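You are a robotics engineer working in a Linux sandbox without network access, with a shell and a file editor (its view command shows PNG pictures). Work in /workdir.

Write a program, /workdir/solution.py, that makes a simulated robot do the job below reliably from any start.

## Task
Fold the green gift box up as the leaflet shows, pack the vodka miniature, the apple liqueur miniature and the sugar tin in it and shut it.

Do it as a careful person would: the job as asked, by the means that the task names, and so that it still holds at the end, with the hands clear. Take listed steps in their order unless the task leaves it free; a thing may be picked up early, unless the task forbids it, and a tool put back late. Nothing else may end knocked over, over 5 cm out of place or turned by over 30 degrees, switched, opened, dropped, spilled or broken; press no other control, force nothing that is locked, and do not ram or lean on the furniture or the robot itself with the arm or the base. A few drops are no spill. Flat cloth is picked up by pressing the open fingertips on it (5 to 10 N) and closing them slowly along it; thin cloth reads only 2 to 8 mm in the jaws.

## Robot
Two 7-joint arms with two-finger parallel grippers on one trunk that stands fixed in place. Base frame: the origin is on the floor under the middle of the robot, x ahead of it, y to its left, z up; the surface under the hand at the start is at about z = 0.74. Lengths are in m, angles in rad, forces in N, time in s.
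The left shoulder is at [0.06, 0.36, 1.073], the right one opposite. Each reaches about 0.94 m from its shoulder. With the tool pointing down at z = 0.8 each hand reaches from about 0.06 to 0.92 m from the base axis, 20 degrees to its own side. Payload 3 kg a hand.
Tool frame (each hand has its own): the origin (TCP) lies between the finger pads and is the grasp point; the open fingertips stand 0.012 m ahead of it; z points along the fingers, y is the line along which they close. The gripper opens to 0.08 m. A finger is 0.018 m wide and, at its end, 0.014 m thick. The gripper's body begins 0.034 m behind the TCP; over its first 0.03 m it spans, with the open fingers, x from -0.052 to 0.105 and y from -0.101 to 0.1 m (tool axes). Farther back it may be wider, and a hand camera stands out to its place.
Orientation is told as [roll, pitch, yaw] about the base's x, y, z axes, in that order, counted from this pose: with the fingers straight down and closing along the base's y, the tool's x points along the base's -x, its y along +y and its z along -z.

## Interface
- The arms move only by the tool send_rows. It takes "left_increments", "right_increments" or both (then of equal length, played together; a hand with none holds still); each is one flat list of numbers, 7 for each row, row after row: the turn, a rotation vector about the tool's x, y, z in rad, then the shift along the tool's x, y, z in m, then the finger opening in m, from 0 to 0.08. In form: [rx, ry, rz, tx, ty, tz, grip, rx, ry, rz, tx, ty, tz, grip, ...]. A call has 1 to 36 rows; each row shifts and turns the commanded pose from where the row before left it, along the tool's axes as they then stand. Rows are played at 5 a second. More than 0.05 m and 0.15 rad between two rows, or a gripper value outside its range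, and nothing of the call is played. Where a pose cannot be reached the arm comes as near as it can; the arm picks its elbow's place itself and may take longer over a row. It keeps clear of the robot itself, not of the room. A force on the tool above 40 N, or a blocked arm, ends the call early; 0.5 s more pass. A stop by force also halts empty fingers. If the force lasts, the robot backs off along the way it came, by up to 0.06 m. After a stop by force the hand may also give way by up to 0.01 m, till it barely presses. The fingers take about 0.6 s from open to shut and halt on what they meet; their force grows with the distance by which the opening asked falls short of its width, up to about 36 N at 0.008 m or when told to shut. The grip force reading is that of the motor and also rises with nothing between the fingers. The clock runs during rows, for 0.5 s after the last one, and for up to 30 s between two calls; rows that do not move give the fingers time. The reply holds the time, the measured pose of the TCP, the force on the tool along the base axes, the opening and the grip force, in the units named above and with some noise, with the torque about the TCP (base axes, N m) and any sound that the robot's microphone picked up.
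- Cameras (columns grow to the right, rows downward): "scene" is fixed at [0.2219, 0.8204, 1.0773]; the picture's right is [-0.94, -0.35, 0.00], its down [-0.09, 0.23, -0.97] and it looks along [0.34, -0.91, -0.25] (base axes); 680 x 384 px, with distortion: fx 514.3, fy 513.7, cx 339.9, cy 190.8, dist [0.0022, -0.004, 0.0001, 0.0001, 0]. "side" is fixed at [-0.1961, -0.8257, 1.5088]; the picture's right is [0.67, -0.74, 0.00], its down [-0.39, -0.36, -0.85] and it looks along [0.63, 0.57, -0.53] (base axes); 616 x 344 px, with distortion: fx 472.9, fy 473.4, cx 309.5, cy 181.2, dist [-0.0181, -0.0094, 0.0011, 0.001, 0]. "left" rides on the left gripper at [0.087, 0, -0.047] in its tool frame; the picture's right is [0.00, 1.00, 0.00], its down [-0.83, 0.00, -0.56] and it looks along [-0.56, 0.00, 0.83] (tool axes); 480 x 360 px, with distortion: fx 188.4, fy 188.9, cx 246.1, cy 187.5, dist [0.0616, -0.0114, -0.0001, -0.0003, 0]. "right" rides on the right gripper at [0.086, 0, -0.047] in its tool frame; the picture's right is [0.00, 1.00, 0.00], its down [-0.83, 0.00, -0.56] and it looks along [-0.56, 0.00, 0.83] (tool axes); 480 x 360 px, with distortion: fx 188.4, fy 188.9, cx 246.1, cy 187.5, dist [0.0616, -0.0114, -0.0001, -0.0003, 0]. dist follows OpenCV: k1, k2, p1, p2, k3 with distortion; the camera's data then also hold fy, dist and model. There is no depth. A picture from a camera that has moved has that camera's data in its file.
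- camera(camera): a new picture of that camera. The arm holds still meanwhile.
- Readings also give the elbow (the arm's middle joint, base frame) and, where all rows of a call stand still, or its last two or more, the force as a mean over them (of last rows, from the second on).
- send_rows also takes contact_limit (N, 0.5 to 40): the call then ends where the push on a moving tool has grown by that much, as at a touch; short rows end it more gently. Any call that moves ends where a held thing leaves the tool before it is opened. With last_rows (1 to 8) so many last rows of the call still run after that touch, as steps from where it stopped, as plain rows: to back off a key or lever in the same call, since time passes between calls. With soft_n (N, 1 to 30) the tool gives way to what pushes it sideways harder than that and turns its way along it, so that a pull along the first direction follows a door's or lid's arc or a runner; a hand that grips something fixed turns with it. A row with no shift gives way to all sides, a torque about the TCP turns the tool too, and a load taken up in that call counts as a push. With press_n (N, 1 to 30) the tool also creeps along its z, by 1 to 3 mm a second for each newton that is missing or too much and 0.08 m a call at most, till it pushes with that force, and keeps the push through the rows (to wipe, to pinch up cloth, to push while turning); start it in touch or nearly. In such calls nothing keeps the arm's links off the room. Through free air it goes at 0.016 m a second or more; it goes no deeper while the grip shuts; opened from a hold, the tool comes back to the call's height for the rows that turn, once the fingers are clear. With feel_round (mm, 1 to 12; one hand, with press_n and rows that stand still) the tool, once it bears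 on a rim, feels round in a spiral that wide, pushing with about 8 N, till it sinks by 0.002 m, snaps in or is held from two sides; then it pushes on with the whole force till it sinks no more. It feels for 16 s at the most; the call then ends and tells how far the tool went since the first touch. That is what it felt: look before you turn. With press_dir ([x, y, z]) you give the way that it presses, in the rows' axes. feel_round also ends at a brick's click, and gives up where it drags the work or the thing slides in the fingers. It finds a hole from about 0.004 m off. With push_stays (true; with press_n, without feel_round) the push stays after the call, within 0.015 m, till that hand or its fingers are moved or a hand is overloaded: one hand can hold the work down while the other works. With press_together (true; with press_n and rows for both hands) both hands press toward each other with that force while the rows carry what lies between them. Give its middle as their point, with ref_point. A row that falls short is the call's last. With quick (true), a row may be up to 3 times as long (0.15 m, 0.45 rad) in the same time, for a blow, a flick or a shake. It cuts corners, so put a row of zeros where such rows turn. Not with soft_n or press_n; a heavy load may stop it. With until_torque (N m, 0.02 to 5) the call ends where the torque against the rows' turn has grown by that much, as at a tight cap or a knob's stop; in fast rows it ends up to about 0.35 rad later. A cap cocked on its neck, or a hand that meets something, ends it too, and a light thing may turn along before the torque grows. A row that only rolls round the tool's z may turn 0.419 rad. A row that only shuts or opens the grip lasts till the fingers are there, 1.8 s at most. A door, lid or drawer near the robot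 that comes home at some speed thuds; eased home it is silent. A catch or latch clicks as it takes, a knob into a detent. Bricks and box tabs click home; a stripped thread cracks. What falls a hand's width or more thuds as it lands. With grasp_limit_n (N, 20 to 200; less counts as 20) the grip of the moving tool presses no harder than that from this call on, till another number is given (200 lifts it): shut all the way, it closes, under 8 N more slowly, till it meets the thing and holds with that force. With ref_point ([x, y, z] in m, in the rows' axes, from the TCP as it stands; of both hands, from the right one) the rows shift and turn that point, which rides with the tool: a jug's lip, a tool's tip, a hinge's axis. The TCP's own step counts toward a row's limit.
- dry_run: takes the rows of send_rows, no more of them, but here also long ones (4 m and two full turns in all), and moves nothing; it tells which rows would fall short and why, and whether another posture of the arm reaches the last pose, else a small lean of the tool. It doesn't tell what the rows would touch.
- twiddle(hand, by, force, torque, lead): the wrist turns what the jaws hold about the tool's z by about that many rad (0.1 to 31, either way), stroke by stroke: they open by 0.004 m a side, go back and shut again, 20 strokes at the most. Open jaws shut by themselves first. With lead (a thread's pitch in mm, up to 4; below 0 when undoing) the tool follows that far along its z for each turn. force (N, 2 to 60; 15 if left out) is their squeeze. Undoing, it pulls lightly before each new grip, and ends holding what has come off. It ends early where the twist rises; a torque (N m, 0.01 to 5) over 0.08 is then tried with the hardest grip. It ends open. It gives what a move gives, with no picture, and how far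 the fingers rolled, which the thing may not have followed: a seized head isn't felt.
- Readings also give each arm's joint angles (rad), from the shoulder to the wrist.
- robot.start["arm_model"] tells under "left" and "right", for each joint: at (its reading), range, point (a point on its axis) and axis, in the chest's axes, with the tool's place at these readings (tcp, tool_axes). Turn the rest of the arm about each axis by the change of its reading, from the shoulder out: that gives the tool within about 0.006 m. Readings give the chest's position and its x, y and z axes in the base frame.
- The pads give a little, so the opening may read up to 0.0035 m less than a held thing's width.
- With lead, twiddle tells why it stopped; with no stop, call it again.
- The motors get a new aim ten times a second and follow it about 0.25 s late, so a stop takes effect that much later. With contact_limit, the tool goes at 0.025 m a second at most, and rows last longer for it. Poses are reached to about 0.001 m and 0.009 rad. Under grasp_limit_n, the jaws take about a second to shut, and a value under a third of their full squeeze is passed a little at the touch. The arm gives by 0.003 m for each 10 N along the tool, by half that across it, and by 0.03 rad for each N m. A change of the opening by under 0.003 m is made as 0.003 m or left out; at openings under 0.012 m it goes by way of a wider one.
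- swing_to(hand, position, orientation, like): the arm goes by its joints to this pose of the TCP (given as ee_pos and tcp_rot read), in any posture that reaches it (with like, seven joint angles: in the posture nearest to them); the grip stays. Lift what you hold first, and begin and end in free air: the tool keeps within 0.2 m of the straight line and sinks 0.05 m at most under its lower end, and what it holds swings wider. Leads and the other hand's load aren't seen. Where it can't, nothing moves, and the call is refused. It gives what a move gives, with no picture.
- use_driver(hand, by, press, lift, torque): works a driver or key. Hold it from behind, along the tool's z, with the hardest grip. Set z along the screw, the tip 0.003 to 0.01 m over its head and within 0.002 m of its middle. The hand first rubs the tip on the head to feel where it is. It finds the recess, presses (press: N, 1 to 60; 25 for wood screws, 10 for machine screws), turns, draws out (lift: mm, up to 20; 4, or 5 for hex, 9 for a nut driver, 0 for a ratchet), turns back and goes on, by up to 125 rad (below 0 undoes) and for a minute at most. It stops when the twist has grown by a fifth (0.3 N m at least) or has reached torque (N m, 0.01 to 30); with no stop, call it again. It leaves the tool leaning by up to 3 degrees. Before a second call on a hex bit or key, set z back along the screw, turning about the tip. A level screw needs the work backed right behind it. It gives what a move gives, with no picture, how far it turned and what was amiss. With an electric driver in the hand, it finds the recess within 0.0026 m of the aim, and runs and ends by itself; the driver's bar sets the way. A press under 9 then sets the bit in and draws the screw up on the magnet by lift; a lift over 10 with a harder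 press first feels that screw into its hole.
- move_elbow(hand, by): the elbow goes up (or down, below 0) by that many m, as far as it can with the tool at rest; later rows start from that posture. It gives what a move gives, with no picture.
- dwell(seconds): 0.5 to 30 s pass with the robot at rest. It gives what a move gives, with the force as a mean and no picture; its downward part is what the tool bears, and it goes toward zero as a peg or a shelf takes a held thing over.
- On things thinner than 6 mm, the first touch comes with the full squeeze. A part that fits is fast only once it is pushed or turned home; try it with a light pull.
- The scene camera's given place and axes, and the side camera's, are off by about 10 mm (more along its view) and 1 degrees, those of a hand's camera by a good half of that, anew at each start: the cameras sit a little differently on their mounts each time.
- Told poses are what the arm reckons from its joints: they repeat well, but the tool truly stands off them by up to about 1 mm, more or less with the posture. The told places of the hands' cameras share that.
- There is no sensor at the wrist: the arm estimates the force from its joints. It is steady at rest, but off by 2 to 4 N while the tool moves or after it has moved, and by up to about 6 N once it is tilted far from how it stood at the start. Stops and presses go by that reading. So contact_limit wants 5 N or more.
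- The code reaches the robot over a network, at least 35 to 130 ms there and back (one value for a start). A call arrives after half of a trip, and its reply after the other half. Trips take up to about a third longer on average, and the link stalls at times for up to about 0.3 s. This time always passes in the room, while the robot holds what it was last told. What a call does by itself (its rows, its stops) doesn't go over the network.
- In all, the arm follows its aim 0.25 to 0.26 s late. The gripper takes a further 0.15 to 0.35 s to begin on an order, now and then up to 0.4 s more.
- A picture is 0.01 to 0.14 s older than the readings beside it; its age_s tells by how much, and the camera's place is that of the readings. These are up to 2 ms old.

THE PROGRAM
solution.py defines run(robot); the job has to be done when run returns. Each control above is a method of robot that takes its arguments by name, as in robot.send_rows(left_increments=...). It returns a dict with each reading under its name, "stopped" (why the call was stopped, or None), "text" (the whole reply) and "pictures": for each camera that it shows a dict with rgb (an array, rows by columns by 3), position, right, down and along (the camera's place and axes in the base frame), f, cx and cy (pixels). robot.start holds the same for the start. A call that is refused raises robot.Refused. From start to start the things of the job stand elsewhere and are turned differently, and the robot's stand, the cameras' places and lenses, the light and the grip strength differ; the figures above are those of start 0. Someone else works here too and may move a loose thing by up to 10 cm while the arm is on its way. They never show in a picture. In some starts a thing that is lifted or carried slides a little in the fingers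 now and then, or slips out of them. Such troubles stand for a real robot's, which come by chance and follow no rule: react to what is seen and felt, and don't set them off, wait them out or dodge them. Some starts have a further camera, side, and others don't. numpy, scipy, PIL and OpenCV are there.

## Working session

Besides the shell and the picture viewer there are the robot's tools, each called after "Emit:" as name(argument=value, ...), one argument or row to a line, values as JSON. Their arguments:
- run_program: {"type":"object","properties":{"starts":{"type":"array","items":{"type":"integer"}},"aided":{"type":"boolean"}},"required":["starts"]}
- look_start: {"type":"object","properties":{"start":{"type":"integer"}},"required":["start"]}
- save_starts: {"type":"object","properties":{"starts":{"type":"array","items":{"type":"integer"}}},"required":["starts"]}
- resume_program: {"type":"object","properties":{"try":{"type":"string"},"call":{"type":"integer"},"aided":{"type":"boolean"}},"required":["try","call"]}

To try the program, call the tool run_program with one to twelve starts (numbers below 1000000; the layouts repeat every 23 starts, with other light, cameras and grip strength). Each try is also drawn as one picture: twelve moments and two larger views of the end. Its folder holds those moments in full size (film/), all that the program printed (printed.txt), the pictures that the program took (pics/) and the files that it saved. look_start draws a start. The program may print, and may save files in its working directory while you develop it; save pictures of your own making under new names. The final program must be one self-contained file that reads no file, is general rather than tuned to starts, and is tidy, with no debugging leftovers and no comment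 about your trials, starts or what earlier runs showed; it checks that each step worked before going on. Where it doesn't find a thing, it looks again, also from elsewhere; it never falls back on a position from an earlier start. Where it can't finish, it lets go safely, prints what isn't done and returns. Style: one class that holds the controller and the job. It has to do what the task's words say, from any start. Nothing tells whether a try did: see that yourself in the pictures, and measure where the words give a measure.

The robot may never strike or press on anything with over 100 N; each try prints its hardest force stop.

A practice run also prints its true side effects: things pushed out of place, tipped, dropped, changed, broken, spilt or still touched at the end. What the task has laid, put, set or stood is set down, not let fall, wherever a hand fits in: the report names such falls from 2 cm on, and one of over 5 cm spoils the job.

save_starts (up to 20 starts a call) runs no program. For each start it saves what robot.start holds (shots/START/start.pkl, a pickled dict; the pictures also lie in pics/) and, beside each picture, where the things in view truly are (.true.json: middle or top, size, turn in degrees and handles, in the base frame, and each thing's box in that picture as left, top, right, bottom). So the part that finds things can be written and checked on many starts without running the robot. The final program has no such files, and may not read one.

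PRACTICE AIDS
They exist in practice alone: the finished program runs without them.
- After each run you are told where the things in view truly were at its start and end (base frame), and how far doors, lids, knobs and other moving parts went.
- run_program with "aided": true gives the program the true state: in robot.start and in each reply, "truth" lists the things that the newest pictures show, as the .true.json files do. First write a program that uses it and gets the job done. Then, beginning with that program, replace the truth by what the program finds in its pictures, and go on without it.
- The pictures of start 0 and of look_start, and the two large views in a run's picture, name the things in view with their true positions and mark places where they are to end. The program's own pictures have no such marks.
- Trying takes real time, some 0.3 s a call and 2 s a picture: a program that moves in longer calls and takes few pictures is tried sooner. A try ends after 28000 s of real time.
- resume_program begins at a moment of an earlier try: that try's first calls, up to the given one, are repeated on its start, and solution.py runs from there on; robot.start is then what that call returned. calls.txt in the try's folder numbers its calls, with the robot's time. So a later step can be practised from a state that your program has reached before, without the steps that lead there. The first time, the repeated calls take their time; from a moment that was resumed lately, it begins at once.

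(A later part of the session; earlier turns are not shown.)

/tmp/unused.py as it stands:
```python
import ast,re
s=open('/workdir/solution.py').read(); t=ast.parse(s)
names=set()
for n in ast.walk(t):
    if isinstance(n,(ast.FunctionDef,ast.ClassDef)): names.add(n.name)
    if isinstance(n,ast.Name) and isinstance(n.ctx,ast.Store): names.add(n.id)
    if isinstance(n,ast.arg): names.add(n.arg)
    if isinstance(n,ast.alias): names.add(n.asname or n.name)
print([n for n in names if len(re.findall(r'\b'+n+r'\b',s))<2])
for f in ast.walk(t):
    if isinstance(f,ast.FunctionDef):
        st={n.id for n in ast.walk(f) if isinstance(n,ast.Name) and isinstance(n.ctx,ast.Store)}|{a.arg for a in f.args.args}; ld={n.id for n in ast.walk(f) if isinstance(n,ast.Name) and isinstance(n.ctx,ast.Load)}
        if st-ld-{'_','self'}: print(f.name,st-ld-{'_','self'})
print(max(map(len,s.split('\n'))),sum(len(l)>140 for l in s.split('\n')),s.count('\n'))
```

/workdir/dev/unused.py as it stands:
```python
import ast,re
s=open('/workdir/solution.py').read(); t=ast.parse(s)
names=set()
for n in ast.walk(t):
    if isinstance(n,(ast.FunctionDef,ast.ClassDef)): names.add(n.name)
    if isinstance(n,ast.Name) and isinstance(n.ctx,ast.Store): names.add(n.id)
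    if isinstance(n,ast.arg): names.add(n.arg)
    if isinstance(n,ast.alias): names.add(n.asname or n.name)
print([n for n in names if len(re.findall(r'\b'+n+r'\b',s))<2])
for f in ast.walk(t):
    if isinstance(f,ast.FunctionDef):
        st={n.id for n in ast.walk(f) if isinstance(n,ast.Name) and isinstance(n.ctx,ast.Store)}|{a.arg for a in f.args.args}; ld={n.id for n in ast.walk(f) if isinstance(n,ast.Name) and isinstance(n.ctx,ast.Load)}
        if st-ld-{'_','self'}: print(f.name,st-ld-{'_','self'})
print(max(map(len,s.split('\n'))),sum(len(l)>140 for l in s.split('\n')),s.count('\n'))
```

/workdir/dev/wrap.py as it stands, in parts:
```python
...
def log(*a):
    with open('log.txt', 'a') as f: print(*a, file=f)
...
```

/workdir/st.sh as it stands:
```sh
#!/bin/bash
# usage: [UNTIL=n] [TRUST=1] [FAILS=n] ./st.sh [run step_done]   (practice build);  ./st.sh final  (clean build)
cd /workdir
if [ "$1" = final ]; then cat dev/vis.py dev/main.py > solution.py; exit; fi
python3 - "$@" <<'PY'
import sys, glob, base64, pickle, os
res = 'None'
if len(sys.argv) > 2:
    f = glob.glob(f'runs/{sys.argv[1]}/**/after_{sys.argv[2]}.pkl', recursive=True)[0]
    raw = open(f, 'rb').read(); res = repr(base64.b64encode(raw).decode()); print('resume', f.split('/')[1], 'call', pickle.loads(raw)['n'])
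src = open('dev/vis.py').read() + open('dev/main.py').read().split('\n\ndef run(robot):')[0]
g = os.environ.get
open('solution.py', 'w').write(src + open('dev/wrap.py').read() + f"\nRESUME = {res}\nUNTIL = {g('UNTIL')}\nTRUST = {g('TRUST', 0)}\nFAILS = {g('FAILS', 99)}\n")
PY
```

Emit:
run_program(
  starts=[319,302,320,306],
  aided=true,
)

```text
start 319: the program ran to its end; ended at 1123 s after 551 calls; force stops 0; side effects: none; picture: runs/091_start319/film.png
truly, at the start (base frame, m): green gift box middle [0.554, -0.059, 0.741], turned 70.0 degrees; vodka miniature middle [0.599, -0.337, 0.75], turned -93.0 degrees; green gift box inside top [0.55, -0.057, 0.743], turned 70.0 degrees; apple liqueur miniature middle [0.338, -0.18, 0.75], turned -97.0 degrees; sugar tin middle [0.75, 0.105, 0.749], turned 44.0 degrees; green gift box right back ear middle [0.511, 0.092, 0.741], turned to 0.0 degrees (shut 90.0, open 0.0); green gift box right lid wing middle [0.418, 0.113, 0.741], turned to 0.0 degrees (shut 90.0, open 0.0); green gift box back wall middle [0.466, -0.027, 0.741], turned to -0.0 degrees (shut 90.0, open 0.0); green gift box right outer wall middle [0.599, 0.068, 0.741], turned to 0.0 degrees (shut 90.0, open 0.0); green gift box lid middle [0.38, 0.004, 0.741], turned to -0.0 degrees (shut 90.0, open 0.0); green gift box right wall top middle [0.611, 0.101, 0.741], turned to 0.0 degrees (shut 90.0, open 0.0); green gift box left inner wall middle [0.484, -0.251, 0.741], turned to 0.0 degrees (shut 90.0, open 0.0); green gift box right inner wall middle [0.623, 0.133, 0.741], turned to 0.0 degrees (shut 90.0, open 0.0); green gift box left wall top middle [0.496, -0.218, 0.741], turned to 0.0 degrees (shut 90.0, open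 0.0); green gift box tuck flap middle [0.298, 0.034, 0.741], turned to -0.0 degrees (shut 90.0, open 0.0); green gift box left outer wall middle [0.508, -0.186, 0.741], turned to 0.0 degrees (shut 90.0, open 0.0)
truly, at the end (base frame, m): green gift box middle [0.482, 0.039, 0.741], turned -84.0 degrees; vodka miniature middle [0.479, 0.093, 0.753], turned -87.0 degrees; green gift box inside top [0.486, 0.039, 0.743], turned -84.0 degrees; apple liqueur miniature middle [0.488, -0.009, 0.753], turned -84.0 degrees; sugar tin middle [0.479, 0.037, 0.752], turned 50.0 degrees; green gift box left wall top middle [0.472, 0.139, 0.805], turned to 89.1 degrees (shut 90.0, open 0.0); green gift box left outer wall middle [0.471, 0.142, 0.773], turned to 89.6 degrees (shut 90.0, open 0.0); green gift box left lid wing middle [0.473, 0.131, 0.779], turned to 89.1 degrees (shut 90.0, open 0.0); green gift box left front ear middle [0.438, 0.135, 0.772], turned to 89.5 degrees (shut 90.0, open 0.0); green gift box left inner wall middle [0.472, 0.135, 0.774], turned to 90.2 degrees (shut 90.0, open 0.0); green gift box left back ear middle [0.505, 0.142, 0.771], turned to 89.6 degrees (shut 90.0, open 0.0); green gift box lid middle [0.483, 0.039, 0.802], turned to 91.1 degrees (shut 90.0, open 0.0); green gift box right wall top middle [0.493, -0.061, 0.805], turned to 89.5 degrees (shut 90.0, open 0.0); green gift box tuck flap middle [0.424, 0.033, 0.772], turned to 88.5 degrees (shut 90.0, open 0.0); green gift box front wall middle [0.421, 0.033, 0.773], turned to 89.2 degrees (shut 90.0, open 0.0); green gift box back wall middle [0.543, 0.045, 0.773], turned to 91.1 degrees (shut 90.0, open 0.0)
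truly, parts that move: green gift box right back ear turns from 90 (shut) to 0 (open) degrees: 0 at the start, 0 to 146.7 on the way, 89.5 at the end; green gift box right lid wing turns from 90 (shut) to 0 (open) degrees: 0 at the start, 0 to 152.6 on the way, 90.1 at the end; green gift box back wall turns from 90 (shut) to 0 (open) degrees: -0 at the start, -0 to 92.1 on the way, 91.1 at the end; green gift box right outer wall turns from 90 (shut) to 0 (open) degrees: 0 at the start, 0 to 90.4 on the way, 89.6 at the end; green gift box lid turns from 90 (shut) to 0 (open) degrees: -0 at the start, -4.4 to 91.1 on the way, 91.1 at the end; green gift box right wall top turns from 90 (shut) to 0 (open) degrees: 0 at the start, 0 to 99.3 on the way, 89.5 at the end; green gift box left inner wall turns from 90 (shut) to 0 (open) degrees: 0 at the start, 0 to 111.9 on the way, 90.2 at the end; green gift box right inner wall turns from 90 (shut) to 0 (open) degrees: 0 at the start, 0 to 108.9 on the way, 89.8 at the end
Could not pack the apple liqueur miniature: the apple liqueur miniature is no longer where it was
  (call 378)
ended at step 13, call 551, t=1123.2

start 302: the program ran to its end; ended at 1084 s after 539 calls; force stops 0; side effects: none; picture: runs/091_start302/film.png
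truly, at the start (base frame, m): green gift box middle [0.383, -0.113, 0.741], turned -93.0 degrees; vodka miniature middle [0.303, -0.418, 0.75], turned 75.0 degrees; green gift box inside top [0.387, -0.114, 0.743], turned -93.0 degrees; apple liqueur miniature middle [0.514, -0.389, 0.75], turned 63.0 degrees; sugar tin middle [0.583, 0.087, 0.749], turned -23.0 degrees; green gift box left back ear middle [0.48, 0.01, 0.741], turned to 0.0 degrees (shut 90.0, open 0.0); green gift box left wall top middle [0.391, 0.056, 0.741], turned to 0.0 degrees (shut 90.0, open 0.0); green gift box left outer wall middle [0.389, 0.021, 0.741], turned to 0.0 degrees (shut 90.0, open 0.0); green gift box left inner wall middle [0.392, 0.091, 0.741], turned to 0.0 degrees (shut 90.0, open 0.0); green gift box left lid wing middle [0.573, -0.007, 0.741], turned to 0.0 degrees (shut 90.0, open 0.0); green gift box back wall middle [0.476, -0.118, 0.741], turned to -0.0 degrees (shut 90.0, open 0.0); green gift box left front ear middle [0.297, 0.018, 0.741], turned to -0.0 degrees (shut 90.0, open 0.0); green gift box lid middle [0.567, -0.122, 0.741], turned to -0.0 degrees (shut 90.0, open 0.0); green gift box right inner wall middle [0.373, -0.317, 0.741], turned to 0.0 degrees (shut 90.0, open 0.0); green gift box right wall top middle [0.375, -0.283, 0.741], turned to 0.0 degrees (shut 90.0, open 0.0); green gift box tuck flap middle [0.655, -0.126, 0.741], turned to -0.0 degrees (shut 90.0, open 0.0)
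truly, at the end (base frame, m): green gift box middle [0.466, 0.063, 0.741], turned -84.0 degrees; vodka miniature middle [0.463, 0.114, 0.753], turned 96.0 degrees; green gift box inside top [0.47, 0.064, 0.743], turned -84.0 degrees; apple liqueur miniature middle [0.471, 0.017, 0.753], turned 96.0 degrees; sugar tin middle [0.466, 0.064, 0.752], turned -17.0 degrees; green gift box left wall top middle [0.456, 0.163, 0.805], turned to 88.1 degrees (shut 90.0, open 0.0); green gift box left outer wall middle [0.455, 0.166, 0.773], turned to 89.6 degrees (shut 90.0, open 0.0); green gift box left lid wing middle [0.457, 0.155, 0.779], turned to 90.5 degrees (shut 90.0, open 0.0); green gift box left inner wall middle [0.456, 0.159, 0.774], turned to 91.2 degrees (shut 90.0, open 0.0); green gift box left front ear middle [0.421, 0.16, 0.772], turned to 89.5 degrees (shut 90.0, open 0.0); green gift box left back ear middle [0.489, 0.166, 0.771], turned to 89.6 degrees (shut 90.0, open 0.0); green gift box right wall top middle [0.476, -0.036, 0.805], turned to 88.9 degrees (shut 90.0, open 0.0); green gift box lid middle [0.466, 0.063, 0.802], turned to 91.1 degrees (shut 90.0, open 0.0); green gift box tuck flap middle [0.407, 0.057, 0.772], turned to 88.5 degrees (shut 90.0, open 0.0); green gift box front wall middle [0.404, 0.057, 0.773], turned to 89.2 degrees (shut 90.0, open 0.0); green gift box back wall middle [0.526, 0.07, 0.773], turned to 91.2 degrees (shut 90.0, open 0.0)
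truly, parts that move: green gift box left back ear turns from 90 (shut) to 0 (open) degrees: 0 at the start, 0 to 147.4 on the way, 89.6 at the end; green gift box left wall top turns from 90 (shut) to 0 (open) degrees: 0 at the start, 0 to 99.2 on the way, 88.1 at the end; green gift box left outer wall turns from 90 (shut) to 0 (open) degrees: 0 at the start, 0 to 90.4 on the way, 89.6 at the end; green gift box left inner wall turns from 90 (shut) to 0 (open) degrees: 0 at the start, 0 to 114.7 on the way, 91.2 at the end; green gift box left lid wing turns from 90 (shut) to 0 (open) degrees: 0 at the start, 0 to 153.1 on the way, 90.5 at the end; green gift box back wall turns from 90 (shut) to 0 (open) degrees: -0 at the start, -0 to 92.4 on the way, 91.2 at the end; green gift box left front ear turns from 90 (shut) to 0 (open) degrees: -0 at the start, -31.6 to 145.3 on the way, 89.5 at the end; green gift box lid turns from 90 (shut) to 0 (open) degrees: -0 at the start, -4.8 to 91.1 on the way, 91.1 at the end
Could not pack the vodka miniature: stopped in row 5 (right hand): the held thing left the tool; the commanded pose is now the measured one
  (call 319)
ended at step 13, call 539, t=1084.0

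start 320: the program ran to its end; ended at 993 s after 483 calls; force stops 0; side effects: none; picture: runs/091_start320/film.png
truly, at the start (base frame, m): green gift box middle [0.533, -0.091, 0.741], turned -124.0 degrees; vodka miniature middle [0.319, -0.316, 0.75], turned -153.0 degrees; green gift box inside top [0.536, -0.093, 0.743], turned -124.0 degrees; apple liqueur miniature middle [0.455, -0.368, 0.75], turned 140.0 degrees; sugar tin middle [0.716, 0.215, 0.749], turned 1.0 degrees; green gift box left front ear middle [0.529, 0.066, 0.741], turned to -0.0 degrees (shut 90.0, open 0.0); green gift box left wall top middle [0.629, 0.049, 0.741], turned to 0.0 degrees (shut 90.0, open 0.0); green gift box left inner wall middle [0.648, 0.078, 0.741], turned to 0.0 degrees (shut 90.0, open 0.0); green gift box left outer wall middle [0.609, 0.02, 0.741], turned to 0.0 degrees (shut 90.0, open 0.0); green gift box right lid wing middle [0.621, -0.291, 0.741], turned to 0.0 degrees (shut 90.0, open 0.0); green gift box front wall middle [0.457, -0.039, 0.741], turned to 0.0 degrees (shut 90.0, open 0.0); green gift box right back ear middle [0.537, -0.248, 0.741], turned to 0.0 degrees (shut 90.0, open 0.0); green gift box left back ear middle [0.681, -0.038, 0.741], turned to 0.0 degrees (shut 90.0, open 0.0); green gift box right inner wall middle [0.418, -0.259, 0.741], turned to 0.0 degrees (shut 90.0, open 0.0); green gift box right wall top middle [0.437, -0.231, 0.741], turned to 0.0 degrees (shut 90.0, open 0.0); green gift box lid middle [0.685, -0.195, 0.741], turned to -0.0 degrees (shut 90.0, open 0.0)
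truly, at the end (base frame, m): green gift box middle [0.477, 0.003, 0.741], turned -86.0 degrees; vodka miniature middle [0.475, 0.052, 0.753], turned 94.0 degrees; green gift box inside top [0.481, 0.003, 0.743], turned -86.0 degrees; apple liqueur miniature middle [0.482, -0.044, 0.753], turned 94.0 degrees; sugar tin middle [0.476, 0.002, 0.752], turned 4.0 degrees; green gift box left wall top middle [0.47, 0.103, 0.805], turned to 88.5 degrees (shut 90.0, open 0.0); green gift box left outer wall middle [0.47, 0.106, 0.773], turned to 89.6 degrees (shut 90.0, open 0.0); green gift box left lid wing middle [0.471, 0.095, 0.779], turned to 90.0 degrees (shut 90.0, open 0.0); green gift box left front ear middle [0.436, 0.1, 0.772], turned to 89.5 degrees (shut 90.0, open 0.0); green gift box left inner wall middle [0.471, 0.099, 0.774], turned to 90.8 degrees (shut 90.0, open 0.0); green gift box left back ear middle [0.504, 0.105, 0.771], turned to 89.6 degrees (shut 90.0, open 0.0); green gift box right wall top middle [0.484, -0.097, 0.805], turned to 88.5 degrees (shut 90.0, open 0.0); green gift box lid middle [0.478, 0.003, 0.802], turned to 91.1 degrees (shut 90.0, open 0.0); green gift box tuck flap middle [0.419, -0.001, 0.772], turned to 88.5 degrees (shut 90.0, open 0.0); green gift box front wall middle [0.415, -0.001, 0.773], turned to 89.3 degrees (shut 90.0, open 0.0); green gift box back wall middle [0.538, 0.007, 0.773], turned to 91.1 degrees (shut 90.0, open 0.0)
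truly, parts that move: green gift box left front ear turns from 90 (shut) to 0 (open) degrees: -0 at the start, -32.9 to 145 on the way, 89.5 at the end; green gift box left wall top turns from 90 (shut) to 0 (open) degrees: 0 at the start, 0 to 99.2 on the way, 88.5 at the end; green gift box left inner wall turns from 90 (shut) to 0 (open) degrees: 0 at the start, 0 to 117.5 on the way, 90.8 at the end; green gift box left outer wall turns from 90 (shut) to 0 (open) degrees: 0 at the start, 0 to 90.4 on the way, 89.6 at the end; green gift box right lid wing turns from 90 (shut) to 0 (open) degrees: 0 at the start, 0 to 151.7 on the way, 89.6 at the end; green gift box front wall turns from 90 (shut) to 0 (open) degrees: 0 at the start, 0 to 149.5 on the way, 89.3 at the end; green gift box right back ear turns from 90 (shut) to 0 (open) degrees: 0 at the start, 0 to 147.5 on the way, 89.5 at the end; green gift box left back ear turns from 90 (shut) to 0 (open) degrees: 0 at the start, 0 to 146.4 on the way, 89.6 at the end
ended at step 13, call 483, t=992.4

start 306: the program ran to its end; ended at 939 s after 458 calls; force stops 0; side effects: none; picture: runs/091_start306/film.png
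truly, at the start (base frame, m): green gift box middle [0.503, 0.147, 0.741], turned -110.0 degrees; vodka miniature middle [0.533, -0.244, 0.75], turned 97.0 degrees; green gift box inside top [0.507, 0.146, 0.743], turned -110.0 degrees; apple liqueur miniature middle [0.635, -0.139, 0.75], turned -30.0 degrees; sugar tin middle [0.699, 0.362, 0.749], turned -25.0 degrees; green gift box right lid wing middle [0.639, -0.024, 0.741], turned to 0.0 degrees (shut 90.0, open 0.0); green gift box left front ear middle [0.46, 0.298, 0.741], turned to -0.0 degrees (shut 90.0, open 0.0); green gift box left outer wall middle [0.549, 0.274, 0.741], turned to 0.0 degrees (shut 90.0, open 0.0); green gift box left wall top middle [0.56, 0.307, 0.741], turned to 0.0 degrees (shut 90.0, open 0.0); green gift box front wall middle [0.416, 0.179, 0.741], turned to 0.0 degrees (shut 90.0, open 0.0); green gift box left inner wall middle [0.572, 0.34, 0.741], turned to 0.0 degrees (shut 90.0, open 0.0); green gift box right back ear middle [0.546, -0.004, 0.741], turned to 0.0 degrees (shut 90.0, open 0.0); green gift box left back ear middle [0.632, 0.236, 0.741], turned to 0.0 degrees (shut 90.0, open 0.0); green gift box back wall middle [0.591, 0.116, 0.741], turned to -0.0 degrees (shut 90.0, open 0.0); green gift box tuck flap middle [0.759, 0.055, 0.741], turned to -0.0 degrees (shut 90.0, open 0.0); green gift box lid middle [0.677, 0.085, 0.741], turned to -0.0 degrees (shut 90.0, open 0.0)
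truly, at the end (base frame, m): green gift box middle [0.475, 0.09, 0.741], turned -90.0 degrees; vodka miniature middle [0.477, 0.14, 0.753], turned 91.0 degrees; green gift box inside top [0.479, 0.09, 0.743], turned -90.0 degrees; apple liqueur miniature middle [0.476, 0.042, 0.753], turned -89.0 degrees; sugar tin middle [0.476, 0.089, 0.752], turned -25.0 degrees; green gift box left wall top middle [0.475, 0.191, 0.805], turned to 88.3 degrees (shut 90.0, open 0.0); green gift box left outer wall middle [0.475, 0.194, 0.773], turned to 89.6 degrees (shut 90.0, open 0.0); green gift box left lid wing middle [0.475, 0.182, 0.779], turned to 90.4 degrees (shut 90.0, open 0.0); green gift box left inner wall middle [0.475, 0.187, 0.774], turned to 91.0 degrees (shut 90.0, open 0.0); green gift box left front ear middle [0.44, 0.19, 0.772], turned to 89.5 degrees (shut 90.0, open 0.0); green gift box left back ear middle [0.508, 0.191, 0.771], turned to 89.6 degrees (shut 90.0, open 0.0); green gift box lid middle [0.476, 0.09, 0.802], turned to 91.1 degrees (shut 90.0, open 0.0); green gift box right wall top middle [0.476, -0.01, 0.805], turned to 88.7 degrees (shut 90.0, open 0.0); green gift box tuck flap middle [0.416, 0.09, 0.772], turned to 88.5 degrees (shut 90.0, open 0.0); green gift box front wall middle [0.413, 0.09, 0.773], turned to 89.2 degrees (shut 90.0, open 0.0); green gift box back wall middle [0.536, 0.091, 0.773], turned to 91.2 degrees (shut 90.0, open 0.0)
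truly, parts that move: green gift box right lid wing turns from 90 (shut) to 0 (open) degrees: 0 at the start, 0 to 150.3 on the way, 89.1 at the end; green gift box left front ear turns from 90 (shut) to 0 (open) degrees: -0 at the start, -29.3 to 145.5 on the way, 89.5 at the end; green gift box left outer wall turns from 90 (shut) to 0 (open) degrees: 0 at the start, 0 to 90.4 on the way, 89.6 at the end; green gift box left wall top turns from 90 (shut) to 0 (open) degrees: 0 at the start, 0 to 99.1 on the way, 88.3 at the end; green gift box front wall turns from 90 (shut) to 0 (open) degrees: 0 at the start, 0 to 148.7 on the way, 89.2 at the end; green gift box left inner wall turns from 90 (shut) to 0 (open) degrees: 0 at the start, 0 to 119.7 on the way, 91 at the end; green gift box right back ear turns from 90 (shut) to 0 (open) degrees: 0 at the start, 0 to 146.5 on the way, 89.5 at the end; green gift box left back ear turns from 90 (shut) to 0 (open) degrees: 0 at the start, 0 to 147.7 on the way, 89.6 at the end
ended at step 13, call 458, t=938.6
```

```bash
cd /workdir; for r in 319 302 320 306; do echo == $r; grep -E 'LOOK (raise_back/fold_back|roll_right_side/hold_back|roll_left_side/start)' runs/091_start$r/log.txt | cut -c1-150; python3 - <<E
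import re,numpy as np,collections
M=collections.defaultdict(float)
for l in open('runs/091_start$r/log.txt'):
    F=re.findall(r'F=\[([^\]]*)\]',l)
    if len(F)==2:
        k=l.split()[1]; M[k]=max(M[k],*[np.linalg.norm([float(x) for x in f.split()]) for f in F])
print([(k.split('/',1)[-1],round(v)) for k,v in sorted(M.items(),key=lambda kv:-kv[1])[:6]])
E
grep -c latch_side runs/091_start$r/log.txt; done
```

```text
== 319
#148 LOOK raise_back/fold_back/look 0.77 0.1s d=[-0.  -1.4 -0. ]
#178 LOOK raise_back/fold_back/look 0.83 0.9s d=[-0.2 -0.8 -0.2]
#272 LOOK roll_right_side/hold_back/look 0.78 0.4s d=[ 0.6 -0.6 -0.5] B=87.8+1.3 rt=6.1+4.2 ri=2.9-2.5
#317 LOOK roll_left_side/start_side/look 0.84 0.9s d=[ 0.1 -0.1 -0.1] B=87.2+2.7 lt=6.6+3.3 li=3.6-2.6
[('roll_side/seat_side', 28), ('roll_side/seat_side', 25), ('crease/overbend_front', 21), ('drag_to', 16), ('crease/overbend_tuck', 12), ('tuck_in/hold_wall', 12)]
8
== 302
#112 LOOK raise_back/fold_back/look 0.84 0.1s d=[ 0.6  0.3 -0.1]
#142 LOOK raise_back/fold_back/look 0.83 0.8s d=[-0.1 -0.2  0. ]
#236 LOOK roll_right_side/hold_back/look 0.81 0.4s d=[0.7 0.5 0.1] B=87.4+0.6 rt=5.5+4.7 ri=3.3-3.4
#281 LOOK roll_left_side/start_side/look 0.83 0.8s d=[0.2 0.9 0.2] lt=5.6+0.5
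[('roll_side/seat_side', 27), ('roll_side/seat_side', 24), ('crease/overbend_front', 24), ('crease/overbend_tuck', 17), ('overbend_tuck/wait', 17), ('overbend_tuck/hold_wall', 17)]
8
== 320
#74 LOOK raise_back/fold_back/look 0.83 0.1s d=[-0.4 -0.1 -0.1]
#104 LOOK raise_back/fold_back/look 0.86 0.9s d=[-0.9 -0.1  0.1]
#198 LOOK roll_right_side/hold_back/look 0.80 0.5s d=[-0.1  1.   0.2] B=88.1+0.6 rt=6.1+2.9
#243 LOOK roll_left_side/start_side/look 0.86 0.8s d=[-0.   0.8  0.1] lt=5.0+2.2
[('roll_side/seat_side', 28), ('roll_side/seat_side', 25), ('crease/overbend_front', 25), ('tuck_in/hold_wall', 15), ('tuck_in', 14), ('overbend_front/wait', 14)]
8
== 306
#69 LOOK raise_back/fold_back/look 0.83 0.1s d=[-0.2 -1.5 -0.2]
#99 LOOK raise_back/fold_back/look 0.83 0.9s d=[-0.3 -1.3 -0.3]
#193 LOOK roll_right_side/hold_back/look 0.83 0.5s d=[ 0.6 -2.1 -0.6] B=87.3+1.3 rt=5.5+3.6
#239 LOOK roll_left_side/start_side/look 0.87 0.8s d=[-0.8 -1.  -0. ] lt=7.1+5.7 li=5.4-5.3
[('roll_side/seat_side', 28), ('roll_side/seat_side', 26), ('overbend_tuck/hold_wall', 24), ('crease/overbend_tuck', 23), ('overbend_tuck/wait', 23), ('crease/overbend_front', 22)]
8
```

View /workdir/runs/091_start319/film.png

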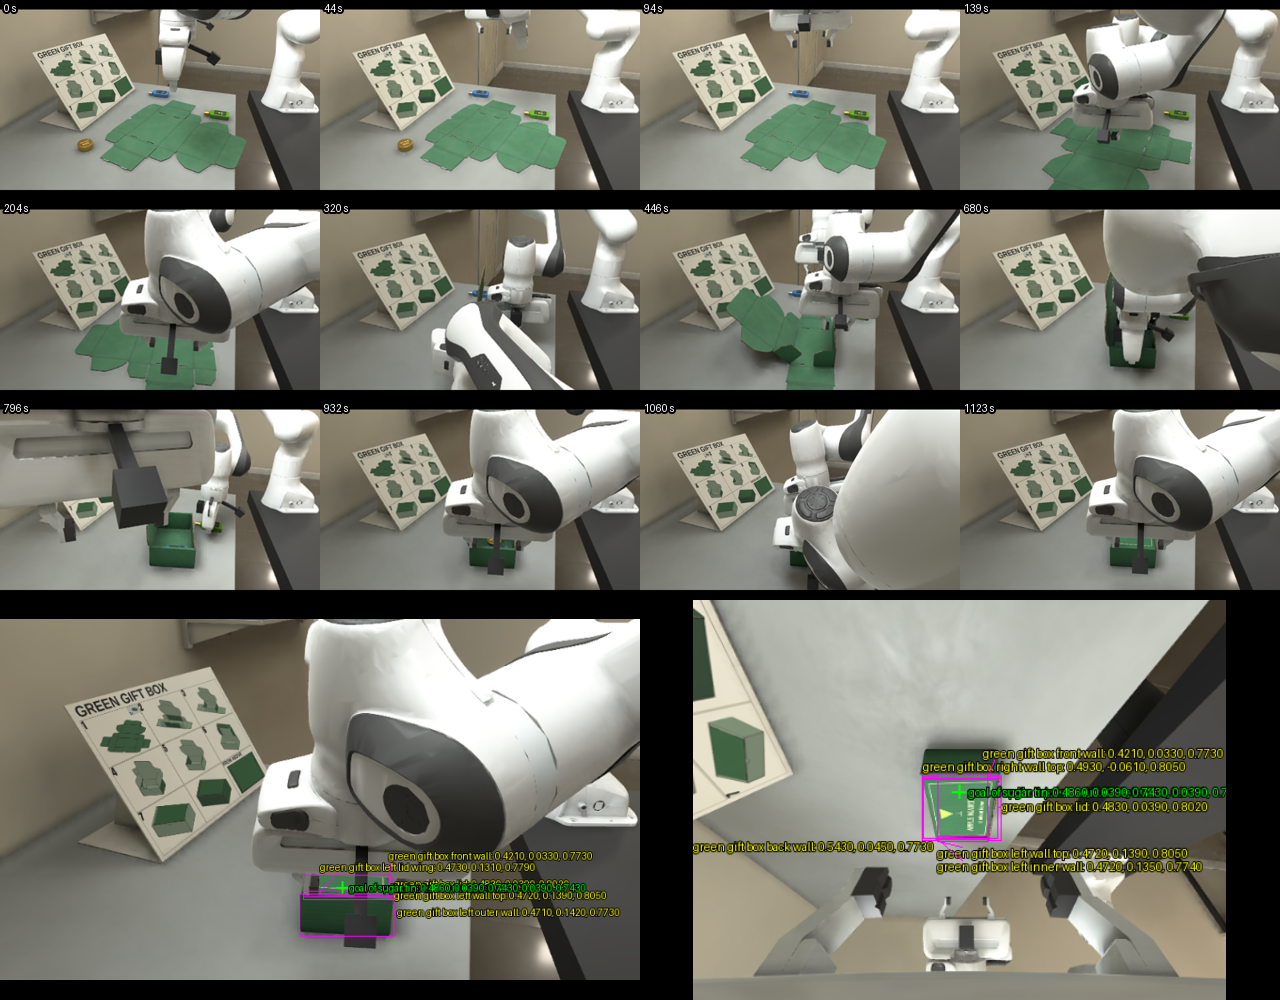

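```bash
cd /workdir && ./st.sh final && cp dev/main.py dev/main_v9.py && cp dev/vis.py dev/vis_v9.py && cp solution.py dev/solution_v9.py && python3 dev/unused.py; python3 -c "import solution" && grep -n -i -E "truth|open\(|pickle|start [0-9]|trial|debug|TODO|earlier run|layout" solution.py; grep -n "print(" solution.py; awk 'length>150' solution.py | wc -l; grep -n -E '#|"""' solution.py | cut -c1-175 | head -120; md5sum solution.py
```

```text
['__init__']
148 13 1523
344:            value, trial = max(((score(t), t) for t in np.r_[best + moves, best - moves]), key=lambda pair: pair[0])
345:            top, best, halved = (value, trial, halved) if value > top else (top, best, halved + 1)
1516:        todo = self.agenda()
1517:        while todo and self.attempt(*todo[0]):
1518:            todo.pop(0)
1519:        print('Not done: ' + '; '.join(what for what, _ in todo) if todo else 'The box is folded, packed and shut.')
1510:                print(f'Could not {what}: {trouble}')
1519:        print('Not done: ' + '; '.join(what for what, _ in todo) if todo else 'The box is folded, packed and shut.')
0
1:"""Folds the green gift box, packs the three gifts in it and shuts it.
5:"""
23:# ---------------------------------------------------------------------- poses
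42:    """The pose with these axes that has its own `point` at `place`."""
82:    """How far two poses differ, for a thing of this radius."""
111:    """Jaws across the box, camera and lean toward this side."""
118:# ---------------------------------------------------------------------- the blank
119:# Its frame: the origin under the middle of the floor panel, x to the right, y toward the lid. The card is 3 mm thick.
130:    """Each panel's parent, a point on its crease, the crease's axis and its outline, counter-clockwise."""
158:    """Where each panel's flat coordinates lie in the box's frame, with the creases at these angles."""
170:    """The corners of a convex outline, its sides and their outward normals."""
185:    """Points round each panel: the panel, the place, the outward normal and the panel beyond (-1 at a cut edge)."""
200:# ---------------------------------------------------------------------- seeing the box
203:    """The camera's pose, with its mount as calibrated."""
224:    """Boxes round the parts of a hand in its tool frame, the camera last."""
233:    """Which of these points a part of either hand hides."""
245:    """Whether the sight line through each point meets this panel, and how far beyond the point."""
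253:    """The card's edges that this view should show: panel, place on it, pixel, outward normal, and whether only green lies behind."""
282:    """How far along each normal the picture changes most like a card's edge, and how clearly. Green on green differs in light alone."""
302:    """Fits the values named in `doubt` to the edges in the views. Returns the shape, the share of edges found and a merit to rank fits by."""
338:    """Pattern search from each start. Returns the highest score and where it is."""
362:    """For each block of 4 by 4 pixels, where its ray meets this height above the table, and whether it gets there past the hands."""
382:    """The place and turn on the table at which these outlines cover the views' masks best."""
402:    """Fits the flat blank's place together with the way both cameras sit on their mounts."""
408:    """Follows the box and its loose creases to where the views show them. The changed creases may stand at any angle."""
430:# ---------------------------------------------------------------------- seeing the table and the gifts
433:    """The table's frame: the origin at its near right corner, x away from the robot, y along its front edge."""
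460:    """How one camera shows the bare table round the blank, where it is not overexposed."""
478:    """The leaflet's frame, from its nine green drawings: the origin in the middle of its front foot, x toward its back."""
507:    """The pale spots inside the patches of a colour, where glass or tin mirrors the light."""
513:    """The pose posed(*values) in which the gift covers its colour best, or None if no view shows enough of it there."""
537:    """The pose of a gift that lies at this height above the table, or None."""
552:# ---------------------------------------------------------------------- making room
563:    """How near the flat blank comes to these points with its hub at each of these places."""
575:    """The places of the hub on the way to where both arms work well, and the gifts that lie in that way."""
616:    """This pose, leaning away from the shoulder about the fingertips if the wrist would come too near it."""
627:    """How far this pose lies outside what the arm reaches with ease, in mm and degrees."""
633:# ---------------------------------------------------------------------- hand poses, in the box's frame unless said otherwise
640:    """The shut fingers, leaning outward, with the inner edge of their tips at this place."""
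649:    """Jaws 44 mm apart, with the back of one fingertip this far below the front wall's middle plane."""
655:    """The open jaws, leaning to the left, with the tip of the lower pad at this place."""
664:    """The shut fingers with these axes, their tips touching a place on a panel from its outside."""
669:    """The hand keeps clear of the wing, and its fingertips end near the ear's foot, where they do not push the wall over."""
683:    """The jaws on both faces of a rolled side."""
688:    """A point on the outside of the inner wall, with the outer wall and both top creases at these angles."""
694:    """The grips on a gift in its own frame, each with its lowest fingertip corner just off the table or higher."""
700:KEPT = 0.6  # the share of a fold that a crease keeps once it has been held for some seconds
728:    # ------------------------------------------------------------------ control
750:        """Takes the hands through their poses (base frame) together, easing in and out."""
767:        """Plays one call's rows and returns how many of them are done. A row on the way may fall short, the last one hardly."""
777:        for h in HANDS:  # an arm that stays further off its aim than its load explains goes on from where it is
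792:        """Takes one hand through poses given in the box's frame."""
796:        """Goes to a pose in free air. The elbow turns away from the other arm, or up if the hand is to lie flat.
797:        A large change of posture is made in stages, so that the hand keeps to the straight line."""
814:        """Rises above everything on the table and swings to a pose up there."""
820:        """Steps aside from the box, turns the hand there and comes back from that side to a pose in free air."""
836:        """Goes slowly to a pose, or as far as the first touch."""
852:        """Sets down what the hands carry, lets go of everything and draws them out of the work."""
864:    # ------------------------------------------------------------------ looking
871:        """Looks at the whole table with both hands, from another place after each setback."""
880:        """Brings the box's place and creases up to date. Returns how far the box has moved."""
892:        """A panel's pose in the box's frame, with some creases at other angles than they have now."""
896:        """Brings the hands to poses near the box, and follows it if it is no longer where it was."""
924:        """Finds everything on the table, and calibrates both hand cameras on the flat blank."""
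941:    # ------------------------------------------------------------------ laying the blank out
947:        """Slides and turns the flat blank under one fingertip corner of each hand."""
981:    # ------------------------------------------------------------------ folding
984:        """Overbends a crease, further each time, until it stays at `least` degrees or more."""
998:        """Pushes the front wall's edge up by friction, with a fingertip of the other hand behind the blank as a stop."""
1058:        """Lifts the blank by its front wall until a finger gets under the lid's left wing, scoops that up and pinches it."""
1069:        """Folds the back wall upright by the lid. Let go, it springs back half-way."""
1122:        """Tips the blank up by its front wall to get under a side, and bends that far enough for a finger to get behind it."""
1142:        """Draws the back wall upright again by its left ear, and keeps hold of it."""
1159:        """Rolls a side up and over its ears."""
1175:        else:  # a side that has sprung back stays curled, so the outer finger has to lead
1187:        """Squeezes and rocks a rolled side. Leaning outward lifts its tabs off the floor, leaning inward drives them into their slots."""
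1207:        """Presses the palm on a latched side, harder each time, until it has sunk home or bears a firm push."""
1239:        """A side is closed for good once both its tabs have been heard to click."""
1246:    # ------------------------------------------------------------------ packing
1253:        """Of these poses in the gift's frame, the one that keeps clear of everything with the least lean and turn.
1254:        Returns by how much it fails to, the hand and the pose."""
1266:        """Brings a hand high above a gift and the other one out of its way. Returns that hand and its pose on the gift."""
1276:        """Takes a gift off the table. Returns the hand and the gift's pose in it."""
1296:        """Where the gift lies in the hand now, since it may have slid or tipped between the pads."""
1303:        """Lowers the gift until it touches down with its middle over a place, lets go and rises."""
1315:        """Slides a gift that lies too near the box for any grip off to the side, under the corner of a fingertip."""
1326:        """Lays a gift on the nearest free part of the table that is this far from some points."""
1349:        """Which of the three places side by side in the box the other gifts leave most free."""
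1374:    # ------------------------------------------------------------------ shutting
1414:        """Bends the tuck flap in the jaws. The lid leans back meanwhile, so that the hand clears the front wall."""
1428:        """Pushes a lid that has sprung back upright again, by the edge of its tuck flap."""
1445:        """The rear fingertip on the lid this far from its crease, and the hand tilted forward from square to it."""
1449:        """Takes the lid down by its corner, wedged between the fingertips, and steers the tuck flap in behind the front wall."""
1492:    # ------------------------------------------------------------------ the job
feb66ce3e02100e9a05f452f137267ef  solution.py
```

Emit:
run_program(
  starts=[400,401,402,403,404,405,406,407,408,409,410,411],
)

```text
start 400: the program ran to its end; ended at 982 s after 454 calls; force stops 0; side effects: none; picture: runs/092_start400/film.png
truly, at the start (base frame, m): green gift box middle [0.415, 0.116, 0.741], turned -86.0 degrees; vodka miniature middle [0.359, -0.191, 0.75], turned 85.0 degrees; green gift box inside top [0.419, 0.116, 0.743], turned -86.0 degrees; apple liqueur miniature middle [0.572, -0.144, 0.75], turned 51.0 degrees; sugar tin middle [0.734, 0.337, 0.749], turned 168.0 degrees; green gift box right lid wing middle [0.609, 0.014, 0.741], turned to 0.0 degrees (shut 90.0, open 0.0); green gift box right back ear middle [0.516, -0.005, 0.741], turned to 0.0 degrees (shut 90.0, open 0.0); green gift box right inner wall middle [0.43, -0.088, 0.741], turned to 0.0 degrees (shut 90.0, open 0.0); green gift box right wall top middle [0.428, -0.054, 0.741], turned to 0.0 degrees (shut 90.0, open 0.0); green gift box right outer wall middle [0.425, -0.019, 0.741], turned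 to 0.0 degrees (shut 90.0, open 0.0); gift box leaflet middle [0.858, -0.023, 0.873], turned -96.0 degrees; green gift box left back ear middle [0.498, 0.249, 0.741], turned to 0.0 degrees (shut 90.0, open 0.0); green gift box left inner wall middle [0.401, 0.319, 0.741], turned to 0.0 degrees (shut 90.0, open 0.0); green gift box left wall top middle [0.403, 0.285, 0.741], turned to 0.0 degrees (shut 90.0, open 0.0); green gift box left lid wing middle [0.592, 0.244, 0.741], turned to 0.0 degrees (shut 90.0, open 0.0); green gift box left outer wall middle [0.406, 0.25, 0.741], turned to 0.0 degrees (shut 90.0, open 0.0)
truly, at the end (base frame, m): green gift box middle [0.454, 0.102, 0.741], turned -87.0 degrees; vodka miniature middle [0.45, 0.153, 0.753], turned 94.0 degrees; green gift box inside top [0.458, 0.102, 0.743], turned -87.0 degrees; apple liqueur miniature middle [0.456, 0.055, 0.753], turned 92.0 degrees; sugar tin middle [0.455, 0.1, 0.752], turned 171.0 degrees; green gift box left wall top middle [0.448, 0.202, 0.805], turned to 88.6 degrees (shut 90.0, open 0.0); green gift box left outer wall middle [0.448, 0.205, 0.773], turned to 89.6 degrees (shut 90.0, open 0.0); green gift box left lid wing middle [0.449, 0.194, 0.779], turned to 89.9 degrees (shut 90.0, open 0.0); green gift box left front ear middle [0.414, 0.2, 0.772], turned to 89.5 degrees (shut 90.0, open 0.0); green gift box left inner wall middle [0.448, 0.198, 0.774], turned to 90.7 degrees (shut 90.0, open 0.0); green gift box left back ear middle [0.482, 0.204, 0.771], turned to 89.6 degrees (shut 90.0, open 0.0); green gift box right wall top middle [0.46, 0.002, 0.805], turned to 88.5 degrees (shut 90.0, open 0.0); green gift box lid middle [0.454, 0.102, 0.802], turned to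 91.1 degrees (shut 90.0, open 0.0); green gift box tuck flap middle [0.395, 0.099, 0.772], turned to 88.5 degrees (shut 90.0, open 0.0); green gift box front wall middle [0.392, 0.099, 0.773], turned to 89.3 degrees (shut 90.0, open 0.0); green gift box back wall middle [0.515, 0.106, 0.773], turned to 91.1 degrees (shut 90.0, open 0.0)
truly, parts that move: green gift box right lid wing turns from 90 (shut) to 0 (open) degrees: 0 at the start, 0 to 152.3 on the way, 89.9 at the end; green gift box right back ear turns from 90 (shut) to 0 (open) degrees: 0 at the start, 0 to 147.3 on the way, 89.5 at the end; green gift box right inner wall turns from 90 (shut) to 0 (open) degrees: 0 at the start, 0 to 118.7 on the way, 90.8 at the end; green gift box right wall top turns from 90 (shut) to 0 (open) degrees: 0 at the start, -0.1 to 98.9 on the way, 88.5 at the end; green gift box right outer wall turns from 90 (shut) to 0 (open) degrees: 0 at the start, 0 to 90.4 on the way, 89.6 at the end; green gift box left back ear turns from 90 (shut) to 0 (open) degrees: 0 at the start, 0 to 146.9 on the way, 89.6 at the end; green gift box left inner wall turns from 90 (shut) to 0 (open) degrees: 0 at the start, 0 to 119.2 on the way, 90.7 at the end; green gift box left wall top turns from 90 (shut) to 0 (open) degrees: 0 at the start, 0 to 99.1 on the way, 88.6 at the end
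The box is folded, packed and shut.

start 401: the program ran to its end; ended at 1027 s after 510 calls; force stops 0; side effects: none; picture: runs/092_start401/film.png
truly, at the start (base frame, m): green gift box middle [0.568, 0.02, 0.741], turned -27.0 degrees; vodka miniature middle [0.467, -0.19, 0.75], turned 92.0 degrees; green gift box inside top [0.57, 0.023, 0.743], turned -27.0 degrees; apple liqueur miniature middle [0.612, -0.195, 0.75], turned -113.0 degrees; sugar tin middle [0.572, 0.376, 0.749], turned -139.0 degrees; green gift box right front ear middle [0.639, -0.12, 0.741], turned to -0.0 degrees (shut 90.0, open 0.0); green gift box lid middle [0.652, 0.183, 0.741], turned to -0.0 degrees (shut 90.0, open 0.0); green gift box left lid wing middle [0.55, 0.237, 0.741], turned to 0.0 degrees (shut 90.0, open 0.0); green gift box tuck flap middle [0.693, 0.261, 0.741], turned to -0.0 degrees (shut 90.0, open 0.0); green gift box back wall middle [0.61, 0.102, 0.741], turned to -0.0 degrees (shut 90.0, open 0.0); green gift box front wall middle [0.525, -0.063, 0.741], turned to 0.0 degrees (shut 90.0, open 0.0); green gift box left back ear middle [0.497, 0.159, 0.741], turned to 0.0 degrees (shut 90.0, open 0.0); green gift box right lid wing middle [0.755, 0.131, 0.741], turned to 0.0 degrees (shut 90.0, open 0.0); green gift box right outer wall middle [0.688, -0.042, 0.741], turned to 0.0 degrees (shut 90.0, open 0.0); green gift box right wall top middle [0.719, -0.058, 0.741], turned to 0.0 degrees (shut 90.0, open 0.0); green gift box right back ear middle [0.723, 0.042, 0.741], turned to 0.0 degrees (shut 90.0, open 0.0)
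truly, at the end (base frame, m): green gift box middle [0.478, 0.107, 0.741], turned -86.0 degrees; vodka miniature middle [0.475, 0.157, 0.753], turned 95.0 degrees; green gift box inside top [0.482, 0.108, 0.743], turned -86.0 degrees; apple liqueur miniature middle [0.482, 0.059, 0.753], turned -86.0 degrees; sugar tin middle [0.476, 0.106, 0.752], turned -135.0 degrees; green gift box left wall top middle [0.471, 0.207, 0.805], turned to 89.7 degrees (shut 90.0, open 0.0); green gift box left outer wall middle [0.471, 0.211, 0.773], turned to 89.6 degrees (shut 90.0, open 0.0); green gift box left lid wing middle [0.472, 0.199, 0.779], turned to 89.1 degrees (shut 90.0, open 0.0); green gift box left front ear middle [0.436, 0.205, 0.772], turned to 89.5 degrees (shut 90.0, open 0.0); green gift box left inner wall middle [0.471, 0.203, 0.774], turned to 89.6 degrees (shut 90.0, open 0.0); green gift box left back ear middle [0.504, 0.21, 0.771], turned to 89.6 degrees (shut 90.0, open 0.0); green gift box lid middle [0.478, 0.107, 0.802], turned to 91.1 degrees (shut 90.0, open 0.0); green gift box right wall top middle [0.485, 0.007, 0.805], turned to 89.3 degrees (shut 90.0, open 0.0); green gift box tuck flap middle [0.419, 0.103, 0.772], turned to 88.5 degrees (shut 90.0, open 0.0); green gift box front wall middle [0.416, 0.103, 0.773], turned to 89.2 degrees (shut 90.0, open 0.0); green gift box back wall middle [0.539, 0.112, 0.773], turned to 91.1 degrees (shut 90.0, open 0.0)
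truly, parts that move: green gift box right front ear turns from 90 (shut) to 0 (open) degrees: -0 at the start, -27.9 to 145 on the way, 89.5 at the end; green gift box lid turns from 90 (shut) to 0 (open) degrees: -0 at the start, -3.9 to 91.1 on the way, 91.1 at the end; green gift box left lid wing turns from 90 (shut) to 0 (open) degrees: 0 at the start, 0 to 149.4 on the way, 89.1 at the end; green gift box tuck flap turns from 90 (shut) to 0 (open) degrees: -0 at the start, -1.5 to 109.6 on the way, 88.5 at the end; green gift box back wall turns from 90 (shut) to 0 (open) degrees: -0 at the start, -0 to 91.4 on the way, 91.1 at the end; green gift box front wall turns from 90 (shut) to 0 (open) degrees: 0 at the start, 0 to 148.3 on the way, 89.2 at the end; green gift box left back ear turns from 90 (shut) to 0 (open) degrees: 0 at the start, 0 to 146.5 on the way, 89.6 at the end; green gift box right lid wing turns from 90 (shut) to 0 (open) degrees: 0 at the start, 0 to 152 on the way, 89.7 at the end
The box is folded, packed and shut.

start 402: the program ran to its end; ended at 1029 s after 477 calls; force stops 0; side effects: none; picture: runs/092_start402/film.png
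truly, at the start (base frame, m): green gift box middle [0.403, 0.173, 0.741], turned -111.0 degrees; vodka miniature middle [0.317, -0.129, 0.75], turned -10.0 degrees; green gift box inside top [0.406, 0.172, 0.743], turned -111.0 degrees; apple liqueur miniature middle [0.438, -0.104, 0.75], turned -62.0 degrees; sugar tin middle [0.524, 0.457, 0.749], turned 175.0 degrees; green gift box left inner wall middle [0.476, 0.364, 0.741], turned to 0.0 degrees (shut 90.0, open 0.0); green gift box left wall top middle [0.464, 0.332, 0.741], turned to 0.0 degrees (shut 90.0, open 0.0); green gift box left outer wall middle [0.451, 0.299, 0.741], turned to 0.0 degrees (shut 90.0, open 0.0); green gift box right lid wing middle [0.534, -0.001, 0.741], turned to 0.0 degrees (shut 90.0, open 0.0); green gift box right back ear middle [0.442, 0.021, 0.741], turned to 0.0 degrees (shut 90.0, open 0.0); green gift box left back ear middle [0.534, 0.259, 0.741], turned to 0.0 degrees (shut 90.0, open 0.0); green gift box left front ear middle [0.363, 0.325, 0.741], turned to -0.0 degrees (shut 90.0, open 0.0); green gift box right inner wall middle [0.329, -0.017, 0.741], turned to 0.0 degrees (shut 90.0, open 0.0); green gift box right wall top middle [0.341, 0.015, 0.741], turned to 0.0 degrees (shut 90.0, open 0.0); green gift box right outer wall middle [0.354, 0.047, 0.741], turned to 0.0 degrees (shut 90.0, open 0.0); green gift box left lid wing middle [0.617, 0.214, 0.741], turned to 0.0 degrees (shut 90.0, open 0.0)
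truly, at the end (base frame, m): green gift box middle [0.401, 0.198, 0.741], turned -93.0 degrees; vodka miniature middle [0.405, 0.247, 0.753], turned -92.0 degrees; green gift box inside top [0.405, 0.197, 0.743], turned -93.0 degrees; apple liqueur miniature middle [0.399, 0.149, 0.753], turned -93.0 degrees; sugar tin middle [0.401, 0.197, 0.752], turned 172.0 degrees; green gift box left wall top middle [0.406, 0.298, 0.805], turned to 89.3 degrees (shut 90.0, open 0.0); green gift box left outer wall middle [0.406, 0.301, 0.773], turned to 89.6 degrees (shut 90.0, open 0.0); green gift box left lid wing middle [0.406, 0.289, 0.779], turned to 90.1 degrees (shut 90.0, open 0.0); green gift box left inner wall middle [0.406, 0.294, 0.774], turned to 90.0 degrees (shut 90.0, open 0.0); green gift box left front ear middle [0.372, 0.299, 0.772], turned to 89.5 degrees (shut 90.0, open 0.0); green gift box left back ear middle [0.439, 0.296, 0.771], turned to 89.6 degrees (shut 90.0, open 0.0); green gift box lid middle [0.401, 0.198, 0.802], turned to 91.1 degrees (shut 90.0, open 0.0); green gift box right wall top middle [0.396, 0.097, 0.805], turned to 89.3 degrees (shut 90.0, open 0.0); green gift box tuck flap middle [0.342, 0.2, 0.772], turned to 88.5 degrees (shut 90.0, open 0.0); green gift box front wall middle [0.339, 0.201, 0.773], turned to 89.2 degrees (shut 90.0, open 0.0); green gift box back wall middle [0.462, 0.195, 0.773], turned to 91.1 degrees (shut 90.0, open 0.0)
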